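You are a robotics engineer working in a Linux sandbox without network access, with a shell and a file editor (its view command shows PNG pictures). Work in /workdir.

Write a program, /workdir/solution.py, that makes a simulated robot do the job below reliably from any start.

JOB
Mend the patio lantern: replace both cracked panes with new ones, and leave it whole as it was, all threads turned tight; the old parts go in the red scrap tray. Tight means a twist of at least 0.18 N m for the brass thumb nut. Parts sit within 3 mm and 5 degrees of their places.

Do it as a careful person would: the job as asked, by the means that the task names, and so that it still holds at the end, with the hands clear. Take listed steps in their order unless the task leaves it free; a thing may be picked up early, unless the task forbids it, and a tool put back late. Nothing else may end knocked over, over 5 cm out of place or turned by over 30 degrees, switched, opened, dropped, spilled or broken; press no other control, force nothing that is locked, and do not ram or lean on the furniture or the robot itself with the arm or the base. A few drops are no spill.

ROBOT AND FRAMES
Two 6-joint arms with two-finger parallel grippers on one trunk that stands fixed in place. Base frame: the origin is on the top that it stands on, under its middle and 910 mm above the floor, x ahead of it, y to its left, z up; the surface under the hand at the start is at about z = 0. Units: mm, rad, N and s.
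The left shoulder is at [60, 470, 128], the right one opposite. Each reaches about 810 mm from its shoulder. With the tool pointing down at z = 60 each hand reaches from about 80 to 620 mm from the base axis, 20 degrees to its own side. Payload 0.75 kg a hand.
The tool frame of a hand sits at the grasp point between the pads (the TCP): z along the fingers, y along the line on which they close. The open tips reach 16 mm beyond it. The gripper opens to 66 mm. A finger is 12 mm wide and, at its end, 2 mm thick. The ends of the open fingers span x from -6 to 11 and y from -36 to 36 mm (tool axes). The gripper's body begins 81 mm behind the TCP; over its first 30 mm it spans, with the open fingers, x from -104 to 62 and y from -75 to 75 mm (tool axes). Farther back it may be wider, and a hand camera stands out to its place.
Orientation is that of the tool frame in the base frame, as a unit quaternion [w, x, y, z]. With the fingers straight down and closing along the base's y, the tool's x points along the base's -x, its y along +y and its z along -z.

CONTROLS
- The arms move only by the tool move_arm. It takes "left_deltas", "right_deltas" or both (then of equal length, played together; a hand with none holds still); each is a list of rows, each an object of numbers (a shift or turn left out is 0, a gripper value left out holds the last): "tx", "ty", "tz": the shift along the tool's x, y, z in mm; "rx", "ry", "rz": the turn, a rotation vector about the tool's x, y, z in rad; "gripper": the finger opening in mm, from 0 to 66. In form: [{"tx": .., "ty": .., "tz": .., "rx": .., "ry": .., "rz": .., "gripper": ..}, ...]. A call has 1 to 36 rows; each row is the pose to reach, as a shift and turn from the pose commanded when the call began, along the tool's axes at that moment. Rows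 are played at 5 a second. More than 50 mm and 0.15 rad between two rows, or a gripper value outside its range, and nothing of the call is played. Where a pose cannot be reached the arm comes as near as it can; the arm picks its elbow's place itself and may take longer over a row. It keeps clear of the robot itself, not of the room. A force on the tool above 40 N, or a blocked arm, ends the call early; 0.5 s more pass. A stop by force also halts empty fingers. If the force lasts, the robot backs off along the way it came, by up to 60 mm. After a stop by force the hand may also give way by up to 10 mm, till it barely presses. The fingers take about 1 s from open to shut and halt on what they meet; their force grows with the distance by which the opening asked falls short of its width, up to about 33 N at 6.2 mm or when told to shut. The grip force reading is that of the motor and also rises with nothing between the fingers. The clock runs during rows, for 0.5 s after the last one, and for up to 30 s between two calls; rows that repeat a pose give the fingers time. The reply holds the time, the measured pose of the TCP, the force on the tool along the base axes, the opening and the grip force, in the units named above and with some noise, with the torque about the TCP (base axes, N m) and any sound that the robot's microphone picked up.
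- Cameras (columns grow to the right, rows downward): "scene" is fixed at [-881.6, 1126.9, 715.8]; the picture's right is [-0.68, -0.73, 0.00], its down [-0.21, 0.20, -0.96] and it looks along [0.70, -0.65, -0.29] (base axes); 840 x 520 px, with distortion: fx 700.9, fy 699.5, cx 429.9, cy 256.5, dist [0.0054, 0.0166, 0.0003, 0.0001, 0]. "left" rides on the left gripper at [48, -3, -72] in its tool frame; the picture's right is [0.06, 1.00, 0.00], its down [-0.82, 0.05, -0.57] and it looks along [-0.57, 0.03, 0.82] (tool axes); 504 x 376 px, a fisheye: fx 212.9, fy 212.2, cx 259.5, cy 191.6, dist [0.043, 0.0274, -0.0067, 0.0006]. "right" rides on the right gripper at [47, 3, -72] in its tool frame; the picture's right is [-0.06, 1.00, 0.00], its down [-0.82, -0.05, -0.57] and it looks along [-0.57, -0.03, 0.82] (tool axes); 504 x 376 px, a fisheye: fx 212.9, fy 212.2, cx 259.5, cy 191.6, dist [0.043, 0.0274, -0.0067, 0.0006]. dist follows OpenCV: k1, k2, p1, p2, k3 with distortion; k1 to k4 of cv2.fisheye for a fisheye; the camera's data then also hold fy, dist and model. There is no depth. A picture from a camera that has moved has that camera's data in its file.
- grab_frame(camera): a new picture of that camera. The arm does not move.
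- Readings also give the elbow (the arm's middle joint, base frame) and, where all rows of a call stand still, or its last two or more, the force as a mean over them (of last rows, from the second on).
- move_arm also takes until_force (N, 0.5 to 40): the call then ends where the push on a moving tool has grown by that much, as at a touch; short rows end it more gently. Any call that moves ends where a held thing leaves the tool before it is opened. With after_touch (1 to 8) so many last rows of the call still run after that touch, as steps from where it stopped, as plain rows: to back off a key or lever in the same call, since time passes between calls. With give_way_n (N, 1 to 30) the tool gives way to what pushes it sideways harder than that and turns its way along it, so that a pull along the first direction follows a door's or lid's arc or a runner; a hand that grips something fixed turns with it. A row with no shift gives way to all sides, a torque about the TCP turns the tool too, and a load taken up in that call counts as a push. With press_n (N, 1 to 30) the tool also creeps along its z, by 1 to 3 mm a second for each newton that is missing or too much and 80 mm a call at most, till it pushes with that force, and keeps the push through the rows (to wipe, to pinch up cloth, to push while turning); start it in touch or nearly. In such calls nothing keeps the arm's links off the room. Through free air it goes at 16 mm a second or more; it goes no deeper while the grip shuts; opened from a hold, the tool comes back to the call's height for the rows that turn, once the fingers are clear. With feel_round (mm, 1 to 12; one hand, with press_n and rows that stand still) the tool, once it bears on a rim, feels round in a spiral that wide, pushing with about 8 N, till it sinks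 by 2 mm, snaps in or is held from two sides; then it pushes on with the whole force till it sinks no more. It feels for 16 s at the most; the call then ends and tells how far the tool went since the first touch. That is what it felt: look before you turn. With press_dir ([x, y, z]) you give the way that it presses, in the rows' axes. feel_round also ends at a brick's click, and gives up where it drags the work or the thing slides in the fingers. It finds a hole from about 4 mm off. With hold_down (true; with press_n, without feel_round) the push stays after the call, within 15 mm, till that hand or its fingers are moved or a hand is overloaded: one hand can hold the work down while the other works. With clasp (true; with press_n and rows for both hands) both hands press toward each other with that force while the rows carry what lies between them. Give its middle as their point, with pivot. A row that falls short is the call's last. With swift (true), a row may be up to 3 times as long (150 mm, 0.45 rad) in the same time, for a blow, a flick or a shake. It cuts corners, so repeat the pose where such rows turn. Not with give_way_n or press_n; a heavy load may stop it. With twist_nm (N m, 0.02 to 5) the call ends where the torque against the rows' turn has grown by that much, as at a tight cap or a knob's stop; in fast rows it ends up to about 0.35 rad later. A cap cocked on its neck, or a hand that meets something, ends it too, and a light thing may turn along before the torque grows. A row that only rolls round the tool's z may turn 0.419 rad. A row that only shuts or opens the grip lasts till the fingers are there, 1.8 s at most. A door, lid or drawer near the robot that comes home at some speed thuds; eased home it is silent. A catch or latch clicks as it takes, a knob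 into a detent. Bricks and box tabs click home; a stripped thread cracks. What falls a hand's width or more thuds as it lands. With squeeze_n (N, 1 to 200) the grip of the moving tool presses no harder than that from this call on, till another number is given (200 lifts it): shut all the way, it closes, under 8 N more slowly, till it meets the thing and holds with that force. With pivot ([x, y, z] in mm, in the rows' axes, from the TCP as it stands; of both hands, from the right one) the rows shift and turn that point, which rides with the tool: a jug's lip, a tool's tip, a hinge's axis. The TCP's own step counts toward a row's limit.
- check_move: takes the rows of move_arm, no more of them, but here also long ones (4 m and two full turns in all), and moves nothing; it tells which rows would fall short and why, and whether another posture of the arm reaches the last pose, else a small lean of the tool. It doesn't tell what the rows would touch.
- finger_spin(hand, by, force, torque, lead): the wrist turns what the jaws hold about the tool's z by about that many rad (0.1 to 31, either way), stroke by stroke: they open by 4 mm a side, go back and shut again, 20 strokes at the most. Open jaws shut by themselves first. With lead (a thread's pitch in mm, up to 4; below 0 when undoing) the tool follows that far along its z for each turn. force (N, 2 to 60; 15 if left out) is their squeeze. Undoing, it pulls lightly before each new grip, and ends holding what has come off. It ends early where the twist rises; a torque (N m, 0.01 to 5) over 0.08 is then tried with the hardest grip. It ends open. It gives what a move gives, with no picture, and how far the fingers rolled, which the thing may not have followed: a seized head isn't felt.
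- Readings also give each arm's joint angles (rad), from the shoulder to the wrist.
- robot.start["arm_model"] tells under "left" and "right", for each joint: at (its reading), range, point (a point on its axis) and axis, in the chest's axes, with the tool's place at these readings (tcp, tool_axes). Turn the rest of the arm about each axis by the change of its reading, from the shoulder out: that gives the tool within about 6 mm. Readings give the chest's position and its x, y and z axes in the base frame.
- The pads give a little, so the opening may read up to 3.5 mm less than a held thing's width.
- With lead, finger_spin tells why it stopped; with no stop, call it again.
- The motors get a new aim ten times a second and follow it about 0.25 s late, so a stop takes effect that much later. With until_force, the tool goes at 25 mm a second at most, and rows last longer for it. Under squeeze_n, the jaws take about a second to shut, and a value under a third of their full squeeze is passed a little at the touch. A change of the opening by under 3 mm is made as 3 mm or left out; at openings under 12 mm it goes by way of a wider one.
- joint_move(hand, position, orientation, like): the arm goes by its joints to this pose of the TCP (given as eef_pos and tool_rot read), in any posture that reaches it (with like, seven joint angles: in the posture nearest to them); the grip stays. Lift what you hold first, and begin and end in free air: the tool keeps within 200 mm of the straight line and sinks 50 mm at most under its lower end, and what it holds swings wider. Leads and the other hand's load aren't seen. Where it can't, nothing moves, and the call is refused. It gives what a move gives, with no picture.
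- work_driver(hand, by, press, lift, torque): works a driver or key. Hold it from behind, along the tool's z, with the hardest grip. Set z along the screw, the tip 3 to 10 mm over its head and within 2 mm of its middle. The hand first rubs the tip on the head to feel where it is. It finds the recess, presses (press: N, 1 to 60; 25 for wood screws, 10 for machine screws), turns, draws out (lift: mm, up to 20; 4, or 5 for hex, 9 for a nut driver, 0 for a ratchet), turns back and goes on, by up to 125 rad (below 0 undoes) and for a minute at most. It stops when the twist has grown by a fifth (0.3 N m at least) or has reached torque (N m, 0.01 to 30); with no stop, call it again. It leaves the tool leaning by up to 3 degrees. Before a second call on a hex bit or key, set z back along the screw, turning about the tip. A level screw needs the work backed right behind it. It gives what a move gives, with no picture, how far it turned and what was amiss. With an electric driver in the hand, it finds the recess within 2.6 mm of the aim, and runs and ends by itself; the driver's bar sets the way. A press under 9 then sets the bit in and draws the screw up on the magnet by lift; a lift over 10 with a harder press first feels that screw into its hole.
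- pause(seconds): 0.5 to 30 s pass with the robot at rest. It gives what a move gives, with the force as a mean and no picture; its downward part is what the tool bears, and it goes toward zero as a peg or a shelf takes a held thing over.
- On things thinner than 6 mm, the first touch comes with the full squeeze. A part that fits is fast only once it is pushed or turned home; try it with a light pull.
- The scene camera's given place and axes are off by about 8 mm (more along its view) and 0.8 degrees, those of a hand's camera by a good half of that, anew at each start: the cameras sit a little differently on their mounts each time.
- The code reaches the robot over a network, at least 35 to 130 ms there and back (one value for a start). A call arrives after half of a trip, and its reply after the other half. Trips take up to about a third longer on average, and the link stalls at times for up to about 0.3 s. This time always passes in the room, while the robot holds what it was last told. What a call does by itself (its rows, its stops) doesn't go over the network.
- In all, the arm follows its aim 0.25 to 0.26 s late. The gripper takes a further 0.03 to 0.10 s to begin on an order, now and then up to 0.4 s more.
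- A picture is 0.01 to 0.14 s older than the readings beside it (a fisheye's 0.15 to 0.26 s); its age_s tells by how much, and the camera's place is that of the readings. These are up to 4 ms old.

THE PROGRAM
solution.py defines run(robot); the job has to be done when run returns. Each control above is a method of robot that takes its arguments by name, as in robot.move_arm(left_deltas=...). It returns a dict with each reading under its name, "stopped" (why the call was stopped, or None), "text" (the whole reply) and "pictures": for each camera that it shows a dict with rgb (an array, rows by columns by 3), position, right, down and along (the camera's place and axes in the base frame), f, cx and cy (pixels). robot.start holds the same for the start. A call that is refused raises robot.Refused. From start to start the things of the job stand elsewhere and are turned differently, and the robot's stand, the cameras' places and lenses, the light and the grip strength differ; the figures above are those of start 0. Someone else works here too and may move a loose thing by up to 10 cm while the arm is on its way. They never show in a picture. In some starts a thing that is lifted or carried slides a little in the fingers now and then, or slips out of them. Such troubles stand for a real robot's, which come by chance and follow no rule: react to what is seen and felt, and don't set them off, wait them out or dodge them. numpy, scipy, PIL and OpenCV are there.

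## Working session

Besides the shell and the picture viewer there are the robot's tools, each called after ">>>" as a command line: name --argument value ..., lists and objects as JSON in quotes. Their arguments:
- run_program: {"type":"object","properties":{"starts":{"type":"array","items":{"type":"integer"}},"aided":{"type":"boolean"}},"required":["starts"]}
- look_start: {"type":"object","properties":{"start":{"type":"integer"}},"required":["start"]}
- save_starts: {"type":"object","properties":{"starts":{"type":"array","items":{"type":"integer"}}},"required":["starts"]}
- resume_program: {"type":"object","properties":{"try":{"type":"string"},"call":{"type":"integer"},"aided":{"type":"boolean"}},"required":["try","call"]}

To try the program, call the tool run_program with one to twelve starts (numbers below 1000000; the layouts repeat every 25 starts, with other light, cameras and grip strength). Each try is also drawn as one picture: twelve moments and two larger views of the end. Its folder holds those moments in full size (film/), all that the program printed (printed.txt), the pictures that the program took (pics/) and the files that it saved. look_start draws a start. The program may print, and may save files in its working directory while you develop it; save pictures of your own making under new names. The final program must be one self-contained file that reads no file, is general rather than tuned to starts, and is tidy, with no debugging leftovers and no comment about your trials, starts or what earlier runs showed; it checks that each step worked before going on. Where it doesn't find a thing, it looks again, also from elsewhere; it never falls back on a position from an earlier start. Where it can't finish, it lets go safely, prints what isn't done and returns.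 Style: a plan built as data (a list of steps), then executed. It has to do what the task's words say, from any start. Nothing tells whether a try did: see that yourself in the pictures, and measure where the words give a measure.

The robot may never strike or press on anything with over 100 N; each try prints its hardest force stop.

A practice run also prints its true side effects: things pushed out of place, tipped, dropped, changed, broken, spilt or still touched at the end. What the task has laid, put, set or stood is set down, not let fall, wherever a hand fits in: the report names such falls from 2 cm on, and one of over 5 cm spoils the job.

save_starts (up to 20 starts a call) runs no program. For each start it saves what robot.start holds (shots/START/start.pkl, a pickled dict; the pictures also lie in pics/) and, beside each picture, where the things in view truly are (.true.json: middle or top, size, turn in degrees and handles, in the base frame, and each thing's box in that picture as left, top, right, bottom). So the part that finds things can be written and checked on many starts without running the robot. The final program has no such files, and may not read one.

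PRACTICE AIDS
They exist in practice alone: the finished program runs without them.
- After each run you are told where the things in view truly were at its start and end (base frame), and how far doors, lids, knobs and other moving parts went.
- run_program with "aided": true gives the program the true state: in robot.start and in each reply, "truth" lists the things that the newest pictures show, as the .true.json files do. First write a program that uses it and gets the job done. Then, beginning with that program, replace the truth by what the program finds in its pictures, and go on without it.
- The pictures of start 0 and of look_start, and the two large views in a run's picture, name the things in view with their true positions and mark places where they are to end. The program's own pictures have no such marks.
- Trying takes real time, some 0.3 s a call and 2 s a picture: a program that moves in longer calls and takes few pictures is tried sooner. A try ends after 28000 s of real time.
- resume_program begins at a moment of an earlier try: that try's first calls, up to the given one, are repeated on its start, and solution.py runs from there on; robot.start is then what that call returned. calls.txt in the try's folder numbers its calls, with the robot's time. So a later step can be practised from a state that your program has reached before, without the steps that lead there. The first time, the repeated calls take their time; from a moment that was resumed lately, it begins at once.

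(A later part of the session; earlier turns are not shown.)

```bash
cd /workdir && wc -l src/*.py && cat src/a_geometry.py src/b_vision.py src/c_models.py
```

```text
  148 src/a_geometry.py
  290 src/b_vision.py
  101 src/c_models.py
  224 src/d_arm.py
  149 src/e_world.py
  252 src/f_finding.py
  167 src/g_handling.py
  163 src/h_walking.py
  226 src/i_parts.py
  278 src/j_panes.py
   28 src/k_plan.py
   53 src/l_run.py
 2079 total
"""Mend the patio lantern: open it, swap the two cracked panes, close it and tighten its nuts."""
from collections import namedtuple
from itertools import chain, product

import cv2
import numpy as np
from scipy import ndimage
from scipy.spatial.transform import Rotation

# ---------------------------------------------------------------- geometry

X, Y, Z = np.eye(3)
DEG = np.pi / 180


def unit(v):
    v = np.asarray(v, float)
    return v / np.maximum(np.linalg.norm(v, axis=-1, keepdims=True), 1e-12)


def wrap(angle, period=2 * np.pi):
    return (angle + period / 2) % period - period / 2


def pose(at=(0, 0, 0), turn=(0, 0, 0)):
    """A 4 x 4 pose from a position and a rotation vector or matrix."""
    turn = np.asarray(turn, float)
    T = np.eye(4)
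    T[:3, :3] = turn if turn.ndim == 2 else cv2.Rodrigues(turn)[0]
    T[:3, 3] = at
    return T


def shift(x=0.0, y=0.0, z=0.0):
    return pose((x, y, z))


def about(axis, angle):
    return pose(turn=np.asarray(axis) * angle)


def around(point, axis, angle):
    """A turn about an axis through a point."""
    return pose(point) @ about(axis, angle) @ pose(-np.asarray(point))


def inv(T):
    return pose(-T[:3, :3].T @ T[:3, 3], T[:3, :3].T)


def carry(T, points):
    return np.asarray(points, float) @ T[:3, :3].T + T[:3, 3]


def rotvec(T):
    return Rotation.from_matrix(T[:3, :3]).as_rotvec()


def twist(T):
    return np.r_[T[:3, 3], rotvec(T)]


def untwist(v):
    return pose(v[:3], v[3:])


def yaw_of(T):
    return np.arctan2(T[1, 0] - T[0, 1], T[0, 0] + T[1, 1])


def tilt_of(T):
    return np.arccos(np.clip(T[2, 2], -1, 1))


def flat(x, y, z, yaw):
    return pose((x, y, z), Z * yaw)


def levelled(T, focus):
    """The upright pose that keeps one point of a body where it is."""
    turn = about(Z, yaw_of(T))
    return pose(carry(T, focus) - carry(turn, focus)) @ turn


def apart(A, B, point=(0, 0, 0)):
    return np.linalg.norm(carry(A, point) - carry(B, point))


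DOWN = about(Y, np.pi)

# -------------------------------------------------------------- kinematics

SIDE = {"left": -1, "right": 1}
UPPER_ARM, ELBOW_OFFSET, FOREARM, HAND = 305.9, 0.196, 300.0, 200.0


def shoulder(side):
    return np.array([60.0, -470.0 * SIDE[side], 128.0])


def links(side, q):
    """The frames after each joint; the last one is the tool."""
    frames = [pose(shoulder(side), Z * q[0])]
    frames.append(frames[-1] @ about(Y, q[1]))
    elbow = UPPER_ARM * np.array([np.sin(ELBOW_OFFSET), 0, np.cos(ELBOW_OFFSET)])
    frames.append(frames[-1] @ pose(elbow, Y * q[2]))
    frames.append(frames[-1] @ about(Z, q[3]))
    frames.append(frames[-1] @ pose(Z * FOREARM, Y * q[4]))
    frames.append(frames[-1] @ pose(Z * HAND, Z * q[5]))
    return frames


def forward(side, q):
    return links(side, q)[-1]


def screws(side, q, point):
    """For each joint, how a point of the hand shifts and turns with it."""
    frames = np.array(links(side, q))
    axes = frames[np.arange(6), :3, [2, 1, 1, 2, 1, 2]]
    return np.c_[np.cross(axes, point - frames[:, :3, 3]), axes]


def backward(side, T):
    """Joint angles for a tool pose (elbow up, wrist bent down), or None out of reach."""
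    wrist = T[:3, 3] - HAND * T[:3, 2] - shoulder(side)
    span = np.linalg.norm(wrist)
    bend = (span ** 2 - UPPER_ARM ** 2 - FOREARM ** 2) / (2 * UPPER_ARM * FOREARM)
    if abs(bend) >= 1:
        return None
    bend = np.arccos(bend)
    waist = np.arctan2(wrist[1], wrist[0])
    upper = (np.arctan2(np.hypot(*wrist[:2]), wrist[2])
             - np.arctan2(FOREARM * np.sin(bend), UPPER_ARM + FOREARM * np.cos(bend)))
    R = (about(Z, waist) @ about(Y, upper + bend))[:3, :3].T @ T[:3, :3]
    return np.array([waist, upper - ELBOW_OFFSET, bend + ELBOW_OFFSET, np.arctan2(R[1, 2], R[0, 2]),
                     np.arccos(np.clip(R[2, 2], -1, 1)), np.arctan2(R[2, 1], -R[2, 0])])


def read_joints(side, reply):
    q = np.delete(np.array(reply[side + "_joint angles"], float), 2)
    return q * [SIDE[side], 1, 1, SIDE[side], 1, SIDE[side]]


def read_pose(side, reply):
    w, x, y, z = reply[side + "_tool_rot"]
    return pose(reply[side + "_eef_pos"], Rotation.from_quat([x, y, z, w]).as_matrix())


# ------------------------------------------------------------------ pictures

class View:
    """One picture with its lens model, white-balanced on the table top."""

    def __init__(self, picture):
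        rgb = picture["rgb"].astype(np.float32)
        total = rgb.sum(axis=2)
        grey = (np.ptp(rgb, axis=2) < 0.12 * total) & (total > np.percentile(total, 60))
        white = np.median(rgb[grey], axis=0) if grey.sum() > 500 else np.full(3, 180.0)
        self.rgb = rgb / white.astype(np.float32)
        self.size = np.array(rgb.shape[1::-1])
        self.focal = np.array([picture["f"], picture.get("fy", picture["f"])])
        self.centre = np.array([picture["cx"], picture["cy"]])
        self.dist = np.array(picture["dist"], float)
        self.fisheye = picture["model"] == "fisheye"
        axes = np.c_[picture["right"], picture["down"], picture["along"]]
        self.pose = pose(picture["position"], Rotation.from_matrix(axes).as_matrix())

    def _radius(self, angle):
        k = self.dist
        if self.fisheye:
            s = angle ** 2
            return angle * (1 + s * (k[0] + s * (k[1] + s * (k[2] + s * k[3]))))
        t = np.tan(np.minimum(angle, 1.2))
        return t * (1 + t ** 2 * (k[0] + t ** 2 * k[1]))

    def project(self, points):
        across = np.maximum(np.hypot(points[..., 0], points[..., 1]), 1e-9)
        scale = self._radius(np.arctan2(across, points[..., 2])) / across
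        return self.centre + self.focal * points[..., :2] * scale[..., None]

    def rays(self, pixels):
        offset = (np.asarray(pixels, float) - self.centre) / self.focal
        angles = np.linspace(0, 1.6 if self.fisheye else 1.2, 1500)
        angle = np.interp(np.linalg.norm(offset, axis=-1), self._radius(angles), angles)[..., None]
        return np.concatenate([unit(offset) * np.sin(angle), np.cos(angle)], axis=-1)

    def inside(self, pixels, margin=2):
        ok = np.all((pixels >= margin) & (pixels <= self.size - 1 - margin), axis=-1)
        if self.fisheye:
            ok &= np.linalg.norm(pixels - self.centre, axis=-1) < 250 - margin
        return ok

    def colours(self, pixels):
        where = [pixels[..., 1], pixels[..., 0]]
        return np.stack([ndimage.map_coordinates(self.rgb[..., c], where, order=1, mode="nearest")
                         for c in range(3)], axis=-1)


def ramp(value, low, high):
    return np.clip((value - low) / (high - low), 0, 1)


def likeness(material, rgb):
    """How much a white-balanced colour looks like a material, from 0 to 1."""
    total = rgb.sum(axis=-1) + 0.08
    r, g, b = np.moveaxis(rgb, -1, 0) / total
    if material == "blue":
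        return ramp(b - r, 0.04, 0.26)
    if material == "glass":
        return ramp(b - r, 0.01, 0.09)
    if material == "brass":
        return ramp(np.minimum(r, 1.2 * g) - b, 0.08, 0.30)
    if material == "copper":
        return ramp(r - b, 0.08, 0.30) * ramp(g - b, -0.02, 0.04)
    if material == "wood":
        return ramp(r - b, 0.10, 0.26) * ramp(g - b, 0.03, 0.09)
    if material == "wax":
        return ramp(r - b, -0.12, 0.02)
    if material == "hole":
        return -0.6 * np.log(rgb[..., 1] + 0.05)
    if material == "red":
        return ramp(r - g, 0.15, 0.45) * ramp(g - b, 0.10, 0.05)
    return ramp(total, 1.2, 0.7) * ramp(np.ptp(rgb, axis=-1), 0.20, 0.10)


# -------------------------------------------------------------- solid models

class Box:
    def __init__(self, material, low, high, bevel=0.0, traced=True):
        self.material, self.bevel, self.traced = material, bevel, traced
        self.low, self.high = np.array(low, float), np.array(high, float)

    def hit(self, eye, rays):
        rays = np.where(np.abs(rays) < 1e-9, 1e-9, rays)
        a, b = (self.low - eye) / rays, (self.high - eye) / rays
        near, far = np.minimum(a, b).max(axis=-1), np.maximum(a, b).min(axis=-1)
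        return np.where((near < far) & (near > 0), near, np.inf)

    def outline(self, eye, step):
        """Points on the silhouette, their tangents and a direction that leads outward."""
        ends = (self.low + self.bevel, self.high - self.bevel)
        for along in range(3):
            i, j = (along + 1) % 3, (along + 2) % 3
            for si in (0, 1):
                for sj in (0, 1):
                    corner, out = np.zeros(3), np.zeros(3)
                    corner[i], corner[j] = ends[si][i], ends[sj][j]
                    out[i], out[j] = 2 * si - 1, 2 * sj - 1
                    facing = (eye - corner) * out
                    if facing[i] * facing[j] > 0:
                        continue
                    first, last = ends[0][along], ends[1][along]
                    count = int((last - first) / step)
                    points = np.tile(corner, (count, 1))
                    points[:, along] = first + (np.arange(count) + 0.5) * (last - first) / max(count, 1)
                    yield points, np.eye(3)[along], out, self.bevel


class Drum:
    def __init__(self, material, at, radius, bottom, top, traced=True):
        self.material, self.radius, self.traced = material, radius, traced
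        self.centre, self.bottom, self.top = at * (1.0, 1.0, 0.0), at[2] + bottom, at[2] + top

    def hit(self, eye, rays):
        eye = eye - self.centre
        a = np.maximum((rays[..., :2] ** 2).sum(axis=-1), 1e-12)
        b = rays[..., :2] @ eye[:2]
        room = b ** 2 - a * (eye[:2] @ eye[:2] - self.radius ** 2)
        root = np.sqrt(np.maximum(room, 0))
        rise = np.where(np.abs(rays[..., 2]) < 1e-9, 1e-9, rays[..., 2])
        c, d = (self.bottom - eye[2]) / rise, (self.top - eye[2]) / rise
        near = np.maximum((-b - root) / a, np.minimum(c, d))
        far = np.minimum((-b + root) / a, np.maximum(c, d))
        return np.where((room > 0) & (near < far) & (near > 0), near, np.inf)

    def outline(self, eye, step):
        angles = np.linspace(0, 2 * np.pi, max(int(2 * np.pi * self.radius / step), 12), endpoint=False)
        out = np.c_[np.cos(angles), np.sin(angles), np.zeros(len(angles))]
        rim = self.centre + self.radius * out
        for height, up in ((self.top, 1), (self.bottom, -1)):
            keep = np.sum((eye - rim) * out, axis=1) * (eye[2] - height) * up < 0
            yield rim[keep] + Z * height, np.cross(Z, out[keep]), out[keep] + Z * up, 0.0
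        if np.hypot(*(eye - self.centre)[:2]) > 1.5 * self.radius:
            heights = np.arange(self.bottom + step / 2, self.top, step)
            for sign in (-1, 1):
                yield self.centre + np.outer(heights, Z), Z, sign * np.cross(Z, eye - self.centre), self.radius


def cast(bodies, rays):
    """Distance to, and material of, the first solid along camera rays; bodies are (pose in camera, solids)."""
    depth = np.full(rays.shape[:-1], np.inf)
    material = np.full(rays.shape[:-1], "", dtype="U6")
    for T, solids in bodies:
        eye, local = inv(T)[:3, 3], rays @ T[:3, :3]
        for solid in solids:
            distance = solid.hit(eye, local)
            nearer = distance < depth
            depth[nearer], material[nearer] = distance[nearer], solid.material
    return depth, material


class Edges:
    """Points of a model's edges, with the pixels where they are expected or were found."""

    def __init__(self, view, T, points, tangents, outward, materials):
        self.view, self.points, self.materials = view, points, np.asarray(materials)
        self.pixels = view.project(carry(T, points))
        across = unit(view.project(carry(T, points + 0.2 * tangents)) - self.pixels)[:, ::-1] * [1, -1]
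        away = view.project(carry(T, points + 0.2 * outward)) - self.pixels
        self.normals = across * np.sign(np.sum(across * away, axis=1))[:, None]
        self.keep(view.inside(self.pixels, 4) & (carry(T, points)[:, 2] > 0))

    def keep(self, chosen):
        for name in ("points", "materials", "pixels", "normals"):
            setattr(self, name, getattr(self, name)[chosen])
        return self

    def measure(self, reach):
        """Find each edge in the picture within reach pixels; keeps those that were found."""
        steps = np.arange(-reach - 3, reach + 3.1, 0.5)
        where = self.pixels[:, None] + steps[:, None] * self.normals[:, None]
        profile = self.view.colours(where)
        like = np.zeros(profile.shape[:2])
        for material in set(self.materials):
            mine = self.materials == material
            like[mine] = likeness(material, profile[mine])
        bright = ~np.isin(self.materials, ("black", "hole"))
        blocked = ~self.view.inside(where) | ((likeness("black", profile) > 0.5) & bright[:, None])
        drop = like[:, 3:-9] - like[:, 9:-3]
        drop[blocked[:, :-12] | blocked[:, 12:] | blocked[:, 9:-3] | blocked[:, 3:-9]] = 0
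        best = np.argmax(drop * np.exp(-0.5 * (steps[6:-6] / (reach + 1)) ** 2), axis=1)
        rows = np.arange(len(best))
        offset = steps[6:-6][best] if len(best) else np.zeros(0)
        for _ in range(2):
            near = offset[:, None] + np.arange(-2, 2.1, 0.5)
            strip = self.view.colours(self.pixels[:, None] + near[..., None] * self.normals[:, None])
            contrast = strip[:, 0] - strip[:, -1]
            share = np.sum((strip - strip[:, -1:]) * contrast[:, None], axis=2)
            share /= np.sum(contrast ** 2, axis=1)[:, None] + 1e-6
            offset = offset + np.clip(0.5 * (share.sum(axis=1) - 0.5) - 2, -1.5, 1.5)
        self.wanted = self.materials[~blocked[:, len(steps) // 2 - 6:len(steps) // 2 + 7].any(axis=1)]
        self.pixels = self.pixels + offset[:, None] * self.normals
        return self.keep(drop[rows, best] > 0.35)

    def misfit(self, T):
        return np.sum((self.view.project(carry(T, self.points)) - self.pixels) * self.normals, axis=1)


def outline(view, T, solids, others=(), spacing=3.0):
    """The visible edges of a body where it stands out against another material."""
    eye = inv(T)[:3, 3]
    points, tangents, outward, materials = [], [], [], []
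    for solid in (s for s in solids if s.traced):
        middle = (solid.low + solid.high) / 2 if isinstance(solid, Box) else solid.centre + Z * solid.top
        step = spacing * np.linalg.norm(middle - eye) / view.focal[0]
        for p, tangent, out, radius in solid.outline(eye, step):
            tangent = np.broadcast_to(tangent, p.shape)
            normal = unit(np.cross(tangent, p - eye))
            normal *= np.sign(np.sum(normal * out, axis=-1))[:, None]
            points.append(p + radius * normal)
            tangents.append(tangent)
            outward.append(normal)
            materials += [solid.material] * len(p)
    edges = Edges(view, T, *(np.concatenate(a) for a in (points, tangents, outward)), materials)
    probes = edges.pixels[:, None] + np.array([-1.2, 1.5, 3.0])[:, None] * edges.normals[:, None]
    depth, found = cast([(T, solids), *others], view.rays(probes))
    distance = np.linalg.norm(carry(T, edges.points), axis=1)
    return edges.keep((found[:, 0] == edges.materials) & np.all(found[:, 1:] != edges.materials[:, None], axis=1)
                      & (depth.min(axis=1) > distance - 12) & (depth[:, 1] > distance - 5))


def robust_solve(misfit, x, spread, scale, noise, rounds=4):
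    """Gauss-Newton with Cauchy weights; x is held near zero with the given spread."""
    for _ in range(rounds):
        error = misfit(x)
        steps = 1e-3 * spread
        J = np.stack([(misfit(x + h * e) - error) / h for h, e in zip(steps, np.eye(len(x)))], axis=1)
        weight = 1 / (1 + (error / scale) ** 2) / noise ** 2
        information = J.T @ (weight[:, None] * J) + np.diag(spread ** -2.0)
        x = x - np.linalg.solve(information, J.T @ (weight * error) + x / spread ** 2)
    return x, information


Fit = namedtuple("Fit", "pose covariance quality count")


def fit(view, T, solids, spread, focus, others=(), reaches=(12, 6, 3, 2)):
    """Refine a body's pose in the camera frame by its edges; spread is the doubt about T at the focus."""
    def place(x):
        return T @ pose(focus) @ untwist(x) @ pose(-np.asarray(focus))

    x, spread = np.zeros(6), np.array(spread, float)
    for reach in reaches:
        edges = outline(view, place(x), solids, others).measure(reach)
        if len(edges.points) < 12:
            return Fit(T, np.diag(spread ** 2), 0.0, 0)
        x, information = robust_solve(lambda x: edges.misfit(place(x)), x, spread,
                                      max(reach / 5, 0.4), max(reach / 2, 1.0), 3)
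    good = edges.materials[np.abs(edges.misfit(place(x))) < 1.0]
    kinds, wanted = np.unique(edges.wanted, return_counts=True)
    shares = [min(np.sum(good == kind) / count, 1) for kind, count in zip(kinds, wanted)]
    quality = np.average(shares, weights=np.sqrt(wanted)) if len(kinds) and np.all(np.abs(x) < 4 * spread) else 0.0
    return Fit(place(x), np.linalg.inv(information), quality, len(good))


def search(view, seeds, solids, period, window):
    """Likely poses of an upright body near some seed poses, best first, by the contrast along its outline."""
    maps = {kind: cv2.GaussianBlur(likeness(kind, view.rgb), (0, 0), 1.5)
            for kind in {solid.material for solid in solids if solid.traced} - {"hole"}}
    dark = cv2.dilate((likeness("black", view.rgb) > 0.5).astype(np.uint8), np.ones((5, 5), np.uint8))
    moves = np.array([(x, y, 0) for x, y in product(np.linspace(-window, window, 15), repeat=2)])
    scored = []
    for seed, yaw in product(seeds, np.arange(0, period, 12 * DEG) if period else [0.0]):
        T = seed @ about(Z, yaw)
        edges = outline(view, inv(view.pose) @ T, solids, spacing=5)
        pixels = view.project(carry(inv(view.pose), carry(T, edges.points) + moves[:, None]))
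        probes = pixels + np.array([-3.5, 3.5])[:, None, None, None] * edges.normals
        column, row = np.moveaxis(np.clip(np.rint(probes), 0, view.size - 1).astype(int), -1, 0)
        seen = view.inside(probes).all(axis=0) & ~dark[row, column].any(axis=0)
        contrast = np.zeros(seen.shape)
        for kind, like in maps.items():
            inner, outer = like[row, column]
            contrast += (inner - outer) * seen * (edges.materials == kind)
        score = contrast.sum(axis=1) / (seen.sum(axis=1) + 12)
        scored.append((score.max(), pose(moves[score.argmax()]) @ T))
    return [T for score, T in sorted(scored, key=lambda entry: -entry[0]) if score > 0.15]


def blobs(view, material, height):
    """Where patches of a material lie, if they are at this height: position and width in mm."""
    mask = cv2.morphologyEx((likeness(material, view.rgb) > 0.5).astype(np.uint8), cv2.MORPH_OPEN, np.ones((3, 3)))
    _, _, stats, centres = cv2.connectedComponentsWithStats(mask)
    for area, centre in sorted(zip(stats[1:, 4], centres[1:]), key=lambda entry: -entry[0]):
        ray = view.pose[:3, :3] @ view.rays(centre)
        if ray[2] < -0.25:
            distance = (height - view.pose[2, 3]) / ray[2]
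            yield view.pose[:3, 3] + distance * ray, np.sqrt(area) * distance / view.focal[0]

# -------------------------------------------------------------------- models

STUD, STUD_TIP, POST_TOP = 52.5, 170.0, 143.0
PANE_HALF, PANE_HEIGHT, PANE_FLOOR = 46.5, 113.0, 28.0
SLOT_FLOOR, TRAY_FLOOR, NUT_TOP = 8.0, 4.0, 17.0
CORNERS = np.array([(1, 1), (-1, 1), (-1, -1), (1, -1)])

# Where each part belongs in the lantern; a pane's frame is at the middle of its lower edge, with x along it.
SEATS = {"frame": shift(z=143), "roof": shift(z=153),
         "first nut": shift(STUD, STUD, 157), "second nut": shift(-STUD, -STUD, 157)}
WINDOWS = [about(Z, k * np.pi / 2) @ shift(0, -50, PANE_FLOOR) for k in range(4)]
SLOTS = [shift(0, y, SLOT_FLOOR) for y in (-25, 25)]


def body_solids(at):
    solids = [Box("blue", at + (-70, -70, 0), at + (70, 70, 28), 2), Drum("wax", at, 21.05, 28, 73)]
    for x, y in CORNERS:
        post = at + (50 * x, 50 * y, 0)
        solids += [Box("blue", post + (-7, -7, 28), post + (7, 7, POST_TOP), traced=False),
                   Drum("brass", at + (STUD * x, STUD * y, 0), 2.92, POST_TOP, 168.7 if x == y else 149)]
    return solids


def frame_solids(at):
    bars = [((-64, -64), (64, -42)), ((-64, 42), (64, 64)), ((-64, -42), (-42, 42)), ((42, -42), (64, 42))]
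    return [Box("copper", at + (*low, 0), at + (*high, 10)) for low, high in bars]


def roof_solids(at):
    return [Box("blue", at + (-74, -74, 0), at + (74, 74, 4)), Drum("blue", at, 17, 4, 57, traced=False)]


def nut_solids(at):
    return [Drum("brass", at, 12.55, 16.7, 16.8), Drum("brass", at, 12.5, 5, 16.7, traced=False),
            Drum("hole", at, 3.2, 16.8, 16.9)]


def pane_solids(at):
    return [Box("glass", at + (-PANE_HALF, -1.5, 0), at + (PANE_HALF, 1.5, PANE_HEIGHT))]


def tray_solids(at):
    return [Box("red", at + (-120, -85, 0), at + (120, 85, 30))]


def block_solids(at):
    return [Box("wood", at + (-60, -55, 0), at + (60, 55, 34))]


# colour and height are those of the patch that gives a thing away; period is the turn that leaves it the same.
Kind = namedtuple("Kind", "solids colour height width period hull")
NUT = Kind(nut_solids, "brass", 12, 26, 0, [(13, 13, 0, 17)])
KINDS = {"lantern": Kind(body_solids, "blue", 110, 150, np.pi, [(70, 70, 0, 28), (57, 57, 28, 170)]),
         "frame": Kind(frame_solids, "copper", 8, 100, np.pi / 2, [(64, 64, 0, 10)]),
         "roof": Kind(roof_solids, "blue", 10, 148, np.pi / 2, [(74, 74, 0, 4), (42, 42, 4, 20), (17, 17, 20, 72)]),
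         "first nut": NUT, "second nut": NUT,
         "pane": Kind(pane_solids, "glass", 2, 100, np.pi, [(PANE_HALF, 1.5, 0, PANE_HEIGHT)]),
         "tray": Kind(tray_solids, "red", 18, 200, np.pi, [(120, 85, 0, 30)]),
         "block": Kind(block_solids, "wood", 25, 115, np.pi, [(60, 55, 0, 34), (47, 31, 34, 121)])}

# Grasps are poses of the tool in a part's frame; width is what the fingers read on it, weight is in N.
Part = namedtuple("Part", "grasps opening width weight")
QUARTERS = [about(Z, k * np.pi / 2) for k in range(4)]
NUT_PART = Part([flat(0, 0, 18.5, k * np.pi / 4) @ DOWN for k in range(8)], 38, 23.5, 0.6)
PANE_GRASP = shift(11.5, 0, 99) @ about(X, np.pi)
PARTS = {"roof": Part([turn @ flat(0, 0, 43, np.pi / 4) @ DOWN for turn in QUARTERS], 60, 32.0, 3.0),
         "frame": Part([turn @ flat(53, 0, 15.5, way * np.pi / 2) @ DOWN for turn in QUARTERS for way in (1, -1)],
                       40, 21.0, 2.0),
         "first nut": NUT_PART, "second nut": NUT_PART,
         "pane": Part([PANE_GRASP], 24, 1.8, 0.7)}

MOUNT = {"left": pose((47.5, -2.97, -71.55), (-0.4908, -0.4614, 1.4590)),
         "right": pose((47.4, 2.97, -71.40), (-0.4687, -0.4980, 1.5733))}
FINGER_LINES = [((8.68, 2.85, 12.29), (16.47, 19.69, -26.26), (1, 1, 0.3), 14),
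                ((6.51, 0.02, 14.45), (0.0, -0.06, 14.21), (0, -1, 1), 5),
                ((-2.64, 0.29, 10.99), (-19.16, 4.92, -34.98), (-1, -1, 0), 16)]


def finger_edges(view, T, opening):
    parts = []
    for first, last, out, count in FINGER_LINES:
        for mirror in np.array([[1, -1, 1], [1, 1, 1]]):
            points = (np.linspace(first, last, count) + Y * opening / 2) * mirror
            parts.append((points, np.tile(unit(points[-1] - points[0]), (count, 1)),
                          np.tile(unit(out) * mirror, (count, 1))))
    points, tangents, outward = (np.concatenate(a) for a in zip(*parts))
    return Edges(view, T, points, tangents, outward, ["black"] * len(points))


def fit_mount(side, views):
    """The camera's pose in the tool frame, from pictures of the fingers at several openings."""
    def tool_in_camera(x):
        return inv(MOUNT[side] @ untwist(x))

    x = np.zeros(6)
    for reach in (30, 20, 12, 6, 3, 2):
        found = [finger_edges(view, tool_in_camera(x), view.opening).measure(reach) for view in views]
        x, _ = robust_solve(lambda x: np.concatenate([edges.misfit(tool_in_camera(x)) for edges in found]), x,
                            np.array([5, 5, 5, 0.006, 0.006, 0.006]), max(reach / 5, 0.3), max(reach / 5, 0.6))
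    return inv(tool_in_camera(x))
```

```bash
cd /workdir && cat src/d_arm.py src/e_world.py
```

```text
# --------------------------------------------------------------- arm control

STIFFNESS = np.array([130.0, 400.0, 250.0, 65.0, 90.0, 8.0])
JOINT_LOW = np.array([-1.10, -1.2, 0.42, -2.0, 0.30, -2.90])
JOINT_HIGH = np.array([1.315, 1.15, 2.70, 2.0, 2.16, 2.90])
WAIST_END = 1.342
ROW_KEYS = ("tx", "ty", "tz", "rx", "ry", "rz")


class Trouble(Exception):
    """A step did not work out."""


class Slip(Trouble):
    """A held thing has left the fingers; it was last at this pose."""

    def __init__(self, name, T):
        super().__init__(f"the {name} has slipped out of the fingers")
        self.name, self.pose = name, T


def droop(q):
    """How far the soft joints sag under gravity, and the dead band that friction gives them."""
    upper, fore = np.sin(q[1] + ELBOW_OFFSET), np.sin(q[1] + q[2])
    sag = np.array([0, 0.0175 * upper + 0.014 * fore, 0.0066 * fore, 0, 0, 0])
    return sag, np.array([0.0021, 0.0084 * upper + 0.0156 * fore, 0.0087, 0.0032, 0.0047, 0.0024])


class Arm:
    """One arm. Poses are true ones: the readings corrected by the calibrated joint offsets."""

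    def __init__(self, robot, side):
        self.robot, self.side, self.reply = robot, side, robot.start
        self.offsets, self.mount, self.bias = np.zeros(6), MOUNT[side], np.zeros(6)
        self.load = self.view = None
        self.guess_command()

    def call(self, control, **arguments):
        self.reply = getattr(self.robot, control)(**arguments)
        if self.load and self.opening < max(PARTS[self.load.name].width - 6, 0.7):
            load, self.load = self.load, None
            self.guess_command()
            raise Slip(load.name, self.tool @ load.pose)
        return self.reply

    def reading(self, name):
        return np.array(self.reply[f"{self.side}_{name}"], float)

    @property
    def joints(self):
        coarse = read_joints(self.side, self.reply)
        fine = backward(self.side, read_pose(self.side, self.reply))
        if fine is None or np.abs(wrap(fine - coarse)).max() > 0.012:
            return coarse
        return coarse + wrap(fine - coarse)

    @property
    def tool(self):
        return forward(self.side, self.joints + self.offsets)

    @property
    def opening(self):
        return float(self.reading("opening"))

    @property
    def bearing(self):
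        """The upward force on the tool, taken from shoulder and elbow so that their friction shows little."""
        levers = screws(self.side, self.joints, links(self.side, self.joints)[4][:3, 3])[1:3, :3]
        return levers[:, 2] @ levers @ self.reading("contact_force") / (levers[:, 2] @ levers[:, 2])

    def solve(self, T, margin=0.0):
        """The joint readings at a tool pose, or None where the arm can't take it."""
        q = backward(self.side, T)
        if q is None:
            return None
        q = q - self.offsets
        mirrored = q * [SIDE[self.side], 1, 1, 1, 1, 1]
        room = margin * np.array([1, 2, 5, 2, 1, 2])
        return q if np.all((mirrored > JOINT_LOW + room) & (mirrored < JOINT_HIGH - room)) else None

    def need(self, T):
        q = self.solve(T)
        if q is None:
            raise Trouble(f"the {self.side} arm can't reach {np.round(T[:3, 3])}")
        return q

    def raised(self, T, rise):
        """A pose above T, leaning toward the shoulder about its lowest point as far as the reach needs."""
        foot = carry(T, Z * (self.load.hang if self.load else 0.0))
        axis = unit(np.cross(Z, shoulder(self.side) - foot))
        poses = (shift(z=rise) @ around(foot, axis, lean) @ T for lean in np.arange(0, 0.9, 0.03))
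        return next((P for P in poses if self.reaches(P)), None)

    def above(self, T, rise):
        P = self.raised(T, rise)
        if P is None:
            raise Trouble(f"the {self.side} arm can't get above {np.round(T[:3, 3])}")
        return P

    def reaches(self, T):
        q = self.solve(T)
        return q is not None and q[2] > JOINT_LOW[2] + 0.08

    def guess_command(self):
        """Rows count from the commanded pose; after a stop it is only known roughly."""
        self.command = forward(self.side, self.joints - droop(self.joints)[0] - self.bias)
        self.aim, self.anchored = self.tool, False

    def anchor(self):
        """Command the present pose in absolute terms, so that the commanded pose is known again."""
        self.bias = np.zeros(6)
        T = forward(self.side, self.joints - droop(self.joints)[0])
        x, y, z, w = map(float, Rotation.from_matrix(T[:3, :3]).as_quat())
        self.call("joint_move", hand=self.side, position=T[:3, 3].tolist(), orientation=[w, x, y, z],
                  like=self.reading("joint angles").tolist())
        self.command, self.anchored = T, True

    def play(self, commands, gripper=None, **options):
        """Send joint-space commands as rows."""
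        poses, last = [], self.command
        for q in commands:
            T = forward(self.side, [SIDE[self.side] * min(SIDE[self.side] * q[0], WAIST_END), *q[1:]])
            step = twist(inv(last) @ T)
            count = int(max(np.linalg.norm(step[:3]) / 48, np.linalg.norm(step[3:]) / 0.145)) + 1
            poses += [last @ untwist(step * (i + 1) / count) for i in range(count)]
            last = T
        while poses:
            rows = []
            for T in poses[:36]:
                step = twist(inv(self.command) @ T)
                if rows and np.linalg.norm(step[3:]) > 2.8:
                    break
                rows.append(dict(zip(ROW_KEYS, map(float, step))))
                if gripper is not None:
                    rows[-1]["gripper"] = float(gripper)
            reply = self.call("move_arm", **{self.side + "_deltas": rows}, **options)
            self.command, poses = poses[len(rows) - 1], poses[len(rows):]
            if reply["stopped"] or "out of reach" in reply["text"]:
                self.guess_command()
                raise Trouble(f"the {self.side} arm was stopped on its way")

    def follow(self, path, gripper=None, push=(0, 0, 0), lead=1.0, relax=True, start=None, **options):
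        """Go through joint readings, leading each joint by its sag, its friction and the wanted push."""
        path = np.array(path)
        moves = np.diff(np.vstack([self.joints if start is None else start, path]), axis=0)
        ways = np.clip(moves * len(path) / (0.15 * np.abs(moves).sum(axis=0) + 0.0015), -1, 1)
        commands, weight = [], PARTS[self.load.name].weight if self.load else 0.0
        for q, way, force in zip(path, ways, np.broadcast_to(push, (len(path), 3))):
            sag, friction = droop(q)
            levers = screws(self.side, q, forward(self.side, q)[:3, 3])[:, :3] / 1000
            rest = q - sag - self.bias + levers @ (force + Z * weight) / STIFFNESS
            commands.append(rest + lead * friction * way)
        if relax:
            commands += [commands[-1], commands[-1], rest]
        self.aim, self.bias = forward(self.side, path[-1] + self.offsets), 0.6 * self.bias
        self.play(commands, gripper, **options)

    def swing(self, last, gripper=None):
        """A free move to these joint readings."""
        if not self.anchored:
            self.anchor()
        first = self.joints
        points = [forward(self.side, q)[:3, 3] for q in np.linspace(first, last, 6)]
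        way, turn = np.linalg.norm(np.diff(points, axis=0), axis=1).sum(), np.abs(last - first)
        count = int(max(way / 34, (turn[0] + turn[5]) / 0.13, turn.max() / 0.10)) + 2
        share = np.arange(1, count + 1) / count
        share = 0.5 * share + 0.25 * (1 - np.cos(np.pi * share))
        self.follow(first + share[:, None] * (last - first), gripper)

    def straight(self, first, last, step):
        turn, way = rotvec(last @ inv(first)), last[:3, 3] - first[:3, 3]
        count = int(max(np.linalg.norm(way), 250 * np.linalg.norm(turn)) / step) + 1
        return [self.need(pose(first[:3, 3] + way * s, (pose(turn=turn * s) @ first)[:3, :3]))
                for s in np.arange(1, count + 1) / count]

    def line(self, T, step=12.0, **options):
        """A straight move of the tool; step is the way in mm per row."""
        self.follow(self.straight(self.tool, T, step), **options)

    def settle(self, T, tolerance=0.8, point=(0, 0, 0), tries=8):
        """Correct in free air until a point of the tool is at its place; returns the miss."""
        goal = self.need(T)
        for attempt in range(tries + 1):
            miss = np.linalg.norm((carry(self.tool, point) - carry(T, point)) * [1, 1, 0.5])
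            if attempt == tries or (miss < tolerance and np.linalg.norm(rotvec(inv(T) @ self.tool)) < 0.012):
                return miss
            error = self.joints - goal
            self.bias = self.bias + np.sign(error) * np.maximum(np.abs(error) - 0.002, 0) * (0.5 if attempt else 0.3)
            self.follow([goal])

    def steering(self, point, moves):
        """The turns of waist and wrist, which stick least, that shift a point of the tool by (x, y, yaw) moves."""
        used = [0, 4, 5]
        gain = screws(self.side, self.joints + self.offsets, carry(self.tool, point))[used][:, [0, 1, 5]]
        return np.asarray(moves) @ np.linalg.inv(gain) @ np.eye(6)[used]

    def jiggle(self, point, moves):
        """Shift a point of the tool about with waist and wrist alone, so that the push stays."""
        base, turns = backward(self.side, self.command), self.steering(point, moves)
        ways = np.clip(np.diff(turns, axis=0, prepend=0 * turns[:1]) / 0.0003, -1, 1)
        self.play([*(base + turns + droop(base)[1] * ways), base + turns[-1]])

    def roll(self, angle, step=0.4, **options):
        """Turn the tool about its own axis."""
        count = int(abs(angle) / step) + 1
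        rows = [{"rz": float(angle * min(i + 1, count) / count)} for i in range(count + 1)]
        self.call("move_arm", **{self.side + "_deltas": rows}, **options)
        self.command = self.command @ about(Z, angle)
        if self.reply["stopped"]:
            self.guess_command()
        return not self.reply["stopped"]

    def grip(self, opening, squeeze=200):
        row = {"gripper": float(opening)}
        self.call("move_arm", **{self.side + "_deltas": [row, row]}, squeeze_n=squeeze)
        return self.opening

    def look(self):
        self.call("pause", seconds=0.5)
        view = View(self.robot.grab_frame(camera=self.side)["pictures"][self.side])
        view.arm, view.joints, view.opening, view.pose = self, self.joints, self.opening, self.tool @ self.mount
        view.load, self.view = self.load, view
        return view

# --------------------------------------------------------------------- world

FINGER_BALLS = np.array([(3, 1, 9, 5), (1, 4, -6, 9), (0, 8, -26, 16), (0, 14, -50, 24)], float)
HAND_BALLS = np.array([(x, y, -96, 15) for x in np.linspace(-89, 47, 5) for y in np.linspace(-60, 60, 5)]
                      + [(50, 0, -80, 24), (0, 0, -150, 50), (0, 0, -200, 45)])
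FIXTURES = [(shift(-30, 0, 0), (45, 45, 0, 300)), (shift(10, 480, 0), (125, 115, 0, 90)),
            (shift(10, -480, 0), (125, 115, 0, 90)), (shift(745, 0, 0), (200, 900, 0, 280))]
TABLE = (np.eye(4), (2000, 2000, -50, 0))
UNSEEN = (np.eye(4), (2000, 2000, 0, 235))
WORK_AREA = np.array([(-20, -830), (570, 830)])

Load = namedtuple("Load", "name pose balls hang")
Sighting = namedtuple("Sighting", "view name stay fit focus")


def as_load(name, T):
    """A thing in the hand, at pose T in the tool frame."""
    points = carry(T, [(x * half_x, y * half_y, z) for half_x, half_y, bottom, top in KINDS[name].hull
                       for x, y, z in product((-1, -0.5, 0, 0.5, 1), (-1, 0, 1), (bottom, (bottom + top) / 2, top))])
    return Load(name, T, np.c_[points, np.full(len(points), 2.0)], points[:, 2].max())


def box_gap(points, T, hull):
    """Signed distance of points from a box (half widths, bottom, top) at pose T."""
    half_x, half_y, bottom, top = hull
    out = np.abs(carry(inv(T), points) - (0, 0, (bottom + top) / 2)) - (half_x, half_y, (top - bottom) / 2)
    return np.linalg.norm(np.maximum(out, 0), axis=-1) + np.minimum(out.max(axis=-1), 0)


def arm_balls(arm, q, opening):
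    """Balls (x, y, z, radius) that cover forearm, hand and load."""
    frames = links(arm.side, q + arm.offsets)
    finger = FINGER_BALLS + (0, opening / 2, 0, 0)
    local = np.vstack([finger, finger * (1, -1, 1, 1), HAND_BALLS] + ([arm.load.balls] if arm.load else []))
    forearm = np.linspace(frames[2][:3, 3], frames[4][:3, 3], 5)
    return np.vstack([np.c_[carry(frames[-1], local[:, :3]), local[:, 3]], np.c_[forearm, np.full(5, 40.0)]])


class World:
    """The two arms and what is known about the things on the table."""

    def __init__(self, robot):
        self.robot = robot
        self.arms = [Arm(robot, side) for side in SIDE]
        self.poses = {}
        self.mounted = dict.fromkeys(SEATS, 0.0)
        self.stocked = {0, 1}
        self.cracked, self.empty, self.fallen = set(), set(), set()
        self.sightings = []
        self.worker = self.home = None
        self.surveyed = False

    def other(self, arm):
        return self.arms[arm is self.arms[0]]

    def seat(self, name):
        """A mounted part's pose in the lantern: a nut that isn't run down stands higher."""
        return shift(z=self.mounted.get(name, 0.0)) @ SEATS[name]

    def solids(self, name):
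        solids = KINDS[name].solids(np.zeros(3))
        if name == "lantern":
            if "roof" in self.mounted:
                solids = [solids[0], Box("blue", (-60, -60, 28), (60, 60, 153), traced=False)]
            else:
                corners = [carry(W, [(-43, -1.5, 0), (43, 1.5, PANE_HEIGHT)])
                           for k, W in enumerate(WINDOWS) if k not in self.empty]
                solids += [Box("glass", ends.min(axis=0), ends.max(axis=0), traced=False) for ends in corners]
            for part in self.mounted:
                if part != "frame" or "roof" not in self.mounted:
                    solids += KINDS[part].solids(self.seat(part)[:3, 3])
        if name == "block":
            solids += [Box("glass", SLOTS[k][:3, 3] + (-PANE_HALF, -4, 26), SLOTS[k][:3, 3] + (PANE_HALF, 4, 113),
                           traced=False) for k in self.stocked]
        return solids

    def others(self, view, *names):
        """The bodies that may hide a thing in a view."""
        bodies = [(name, inv(view.pose) @ T) for name, T in self.poses.items()]
        if view.load:
            bodies.append((view.load.name, inv(view.arm.mount) @ view.load.pose))
        return [(T, self.solids(name)) for name, T in bodies if name not in names]

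    def obstacles(self, skip=()):
        boxes = [TABLE, *FIXTURES] + ([] if {"lantern", "block", "tray"} <= set(self.poses) else [UNSEEN])
        placed = dict(self.poses)
        if "lantern" in placed:
            placed.update({part: placed["lantern"] @ self.seat(part) for part in self.mounted})
        return boxes + [(T, hull) for name, T in placed.items() if name not in skip for hull in KINDS[name].hull]

    def gaps(self, arm, postures, opening=None, obstacles=None):
        """How much room the arm has in each posture."""
        balls = np.array([arm_balls(arm, q, arm.opening if opening is None else opening) for q in postures])
        centres = balls[..., :3]
        gaps = [box_gap(centres, T, hull) for T, hull in obstacles or self.obstacles()]
        other = self.other(arm)
        theirs = arm_balls(other, other.joints, other.opening)
        gaps.append((np.linalg.norm(centres[:, :, None] - theirs[:, :3], axis=-1) - theirs[:, 3]).min(axis=-1))
        return (np.min(gaps, axis=0) - balls[..., 3]).min(axis=1)

    def handiest(self, arm, options, opening, obstacles, costs=None, room=4.0):
        """Of several series of tool poses, the index of the most convenient one that the arm can go through."""
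        ranked = []
        for index, poses in enumerate(options):
            postures = [arm.solve(T, 0.008) for T in poses]
            if all(q is not None for q in postures) and np.ptp(postures, axis=0).max() < 2.5:
                way, wrist = np.linalg.norm(postures[0] - arm.joints), np.abs(postures[0][3:] - (0, 1.5, 0)).max()
                waist = max(max(SIDE[arm.side] * q[0] for q in postures) - 1.26, 0)
                ranked.append((0.1 * way + 0.3 * wrist + 20 * waist + (costs[index] if costs else 0), index, postures))
        return next((index for _, index, postures in sorted(ranked)
                     if self.gaps(arm, postures, opening, obstacles).min() > room), None)

    def routes(self, arm, T):
        last = arm.need(T)
        yield [last]
        for rise in (45, 100, 170):
            up, over = (None if P is None else arm.need(P) for P in (arm.raised(arm.tool, rise), arm.raised(T, rise)))
            for route in ([up, last], [over, last], [up, over, last]):
                if all(q is not None for q in route):
                    yield route
            hubs = [np.array([q[0], -0.15, 1.25, 0.0, 2.04, q[5]]) for q in (arm.joints, last)]
            yield [q for q in (up, *hubs, over, last) if q is not None]

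    def travel(self, arm, T, gripper=None):
        """Take the hand to a pose by the first route that keeps clear of everything."""
        opening = max(arm.opening, gripper or 0)
        best = None
        for route in self.routes(arm, T):
            stops = [arm.joints, *route]
            postures = np.vstack([np.linspace(a, b, 14) for a, b in zip(stops, stops[1:])])
            gaps = self.gaps(arm, postures, opening)
            points = np.array([forward(arm.side, q)[:3, 3] for q in postures])
            wanted = np.min([np.full(len(gaps), 25.0)] + [gaps[end] + 0.25 * np.linalg.norm(points - points[end], axis=1)
                                                          for end in (0, -1)], axis=0)
            spare = (gaps - wanted).min()
            if best is None or spare > best[0]:
                best = spare, route
            if spare > -3:
                break
        if best[0] < -20:
            raise Trouble(f"the {arm.side} arm has no free way to {np.round(T[:3, 3])}")
        for q in best[1]:
            arm.swing(q, gripper)

    def rest(self, arm):
        """Draw an arm back to its own side."""
        if abs(arm.tool[1, 3]) < 400 or arm.tool[2, 3] < 300:
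            self.travel(arm, pose(shoulder(arm.side) + (250, 0, 210)) @ DOWN)
```

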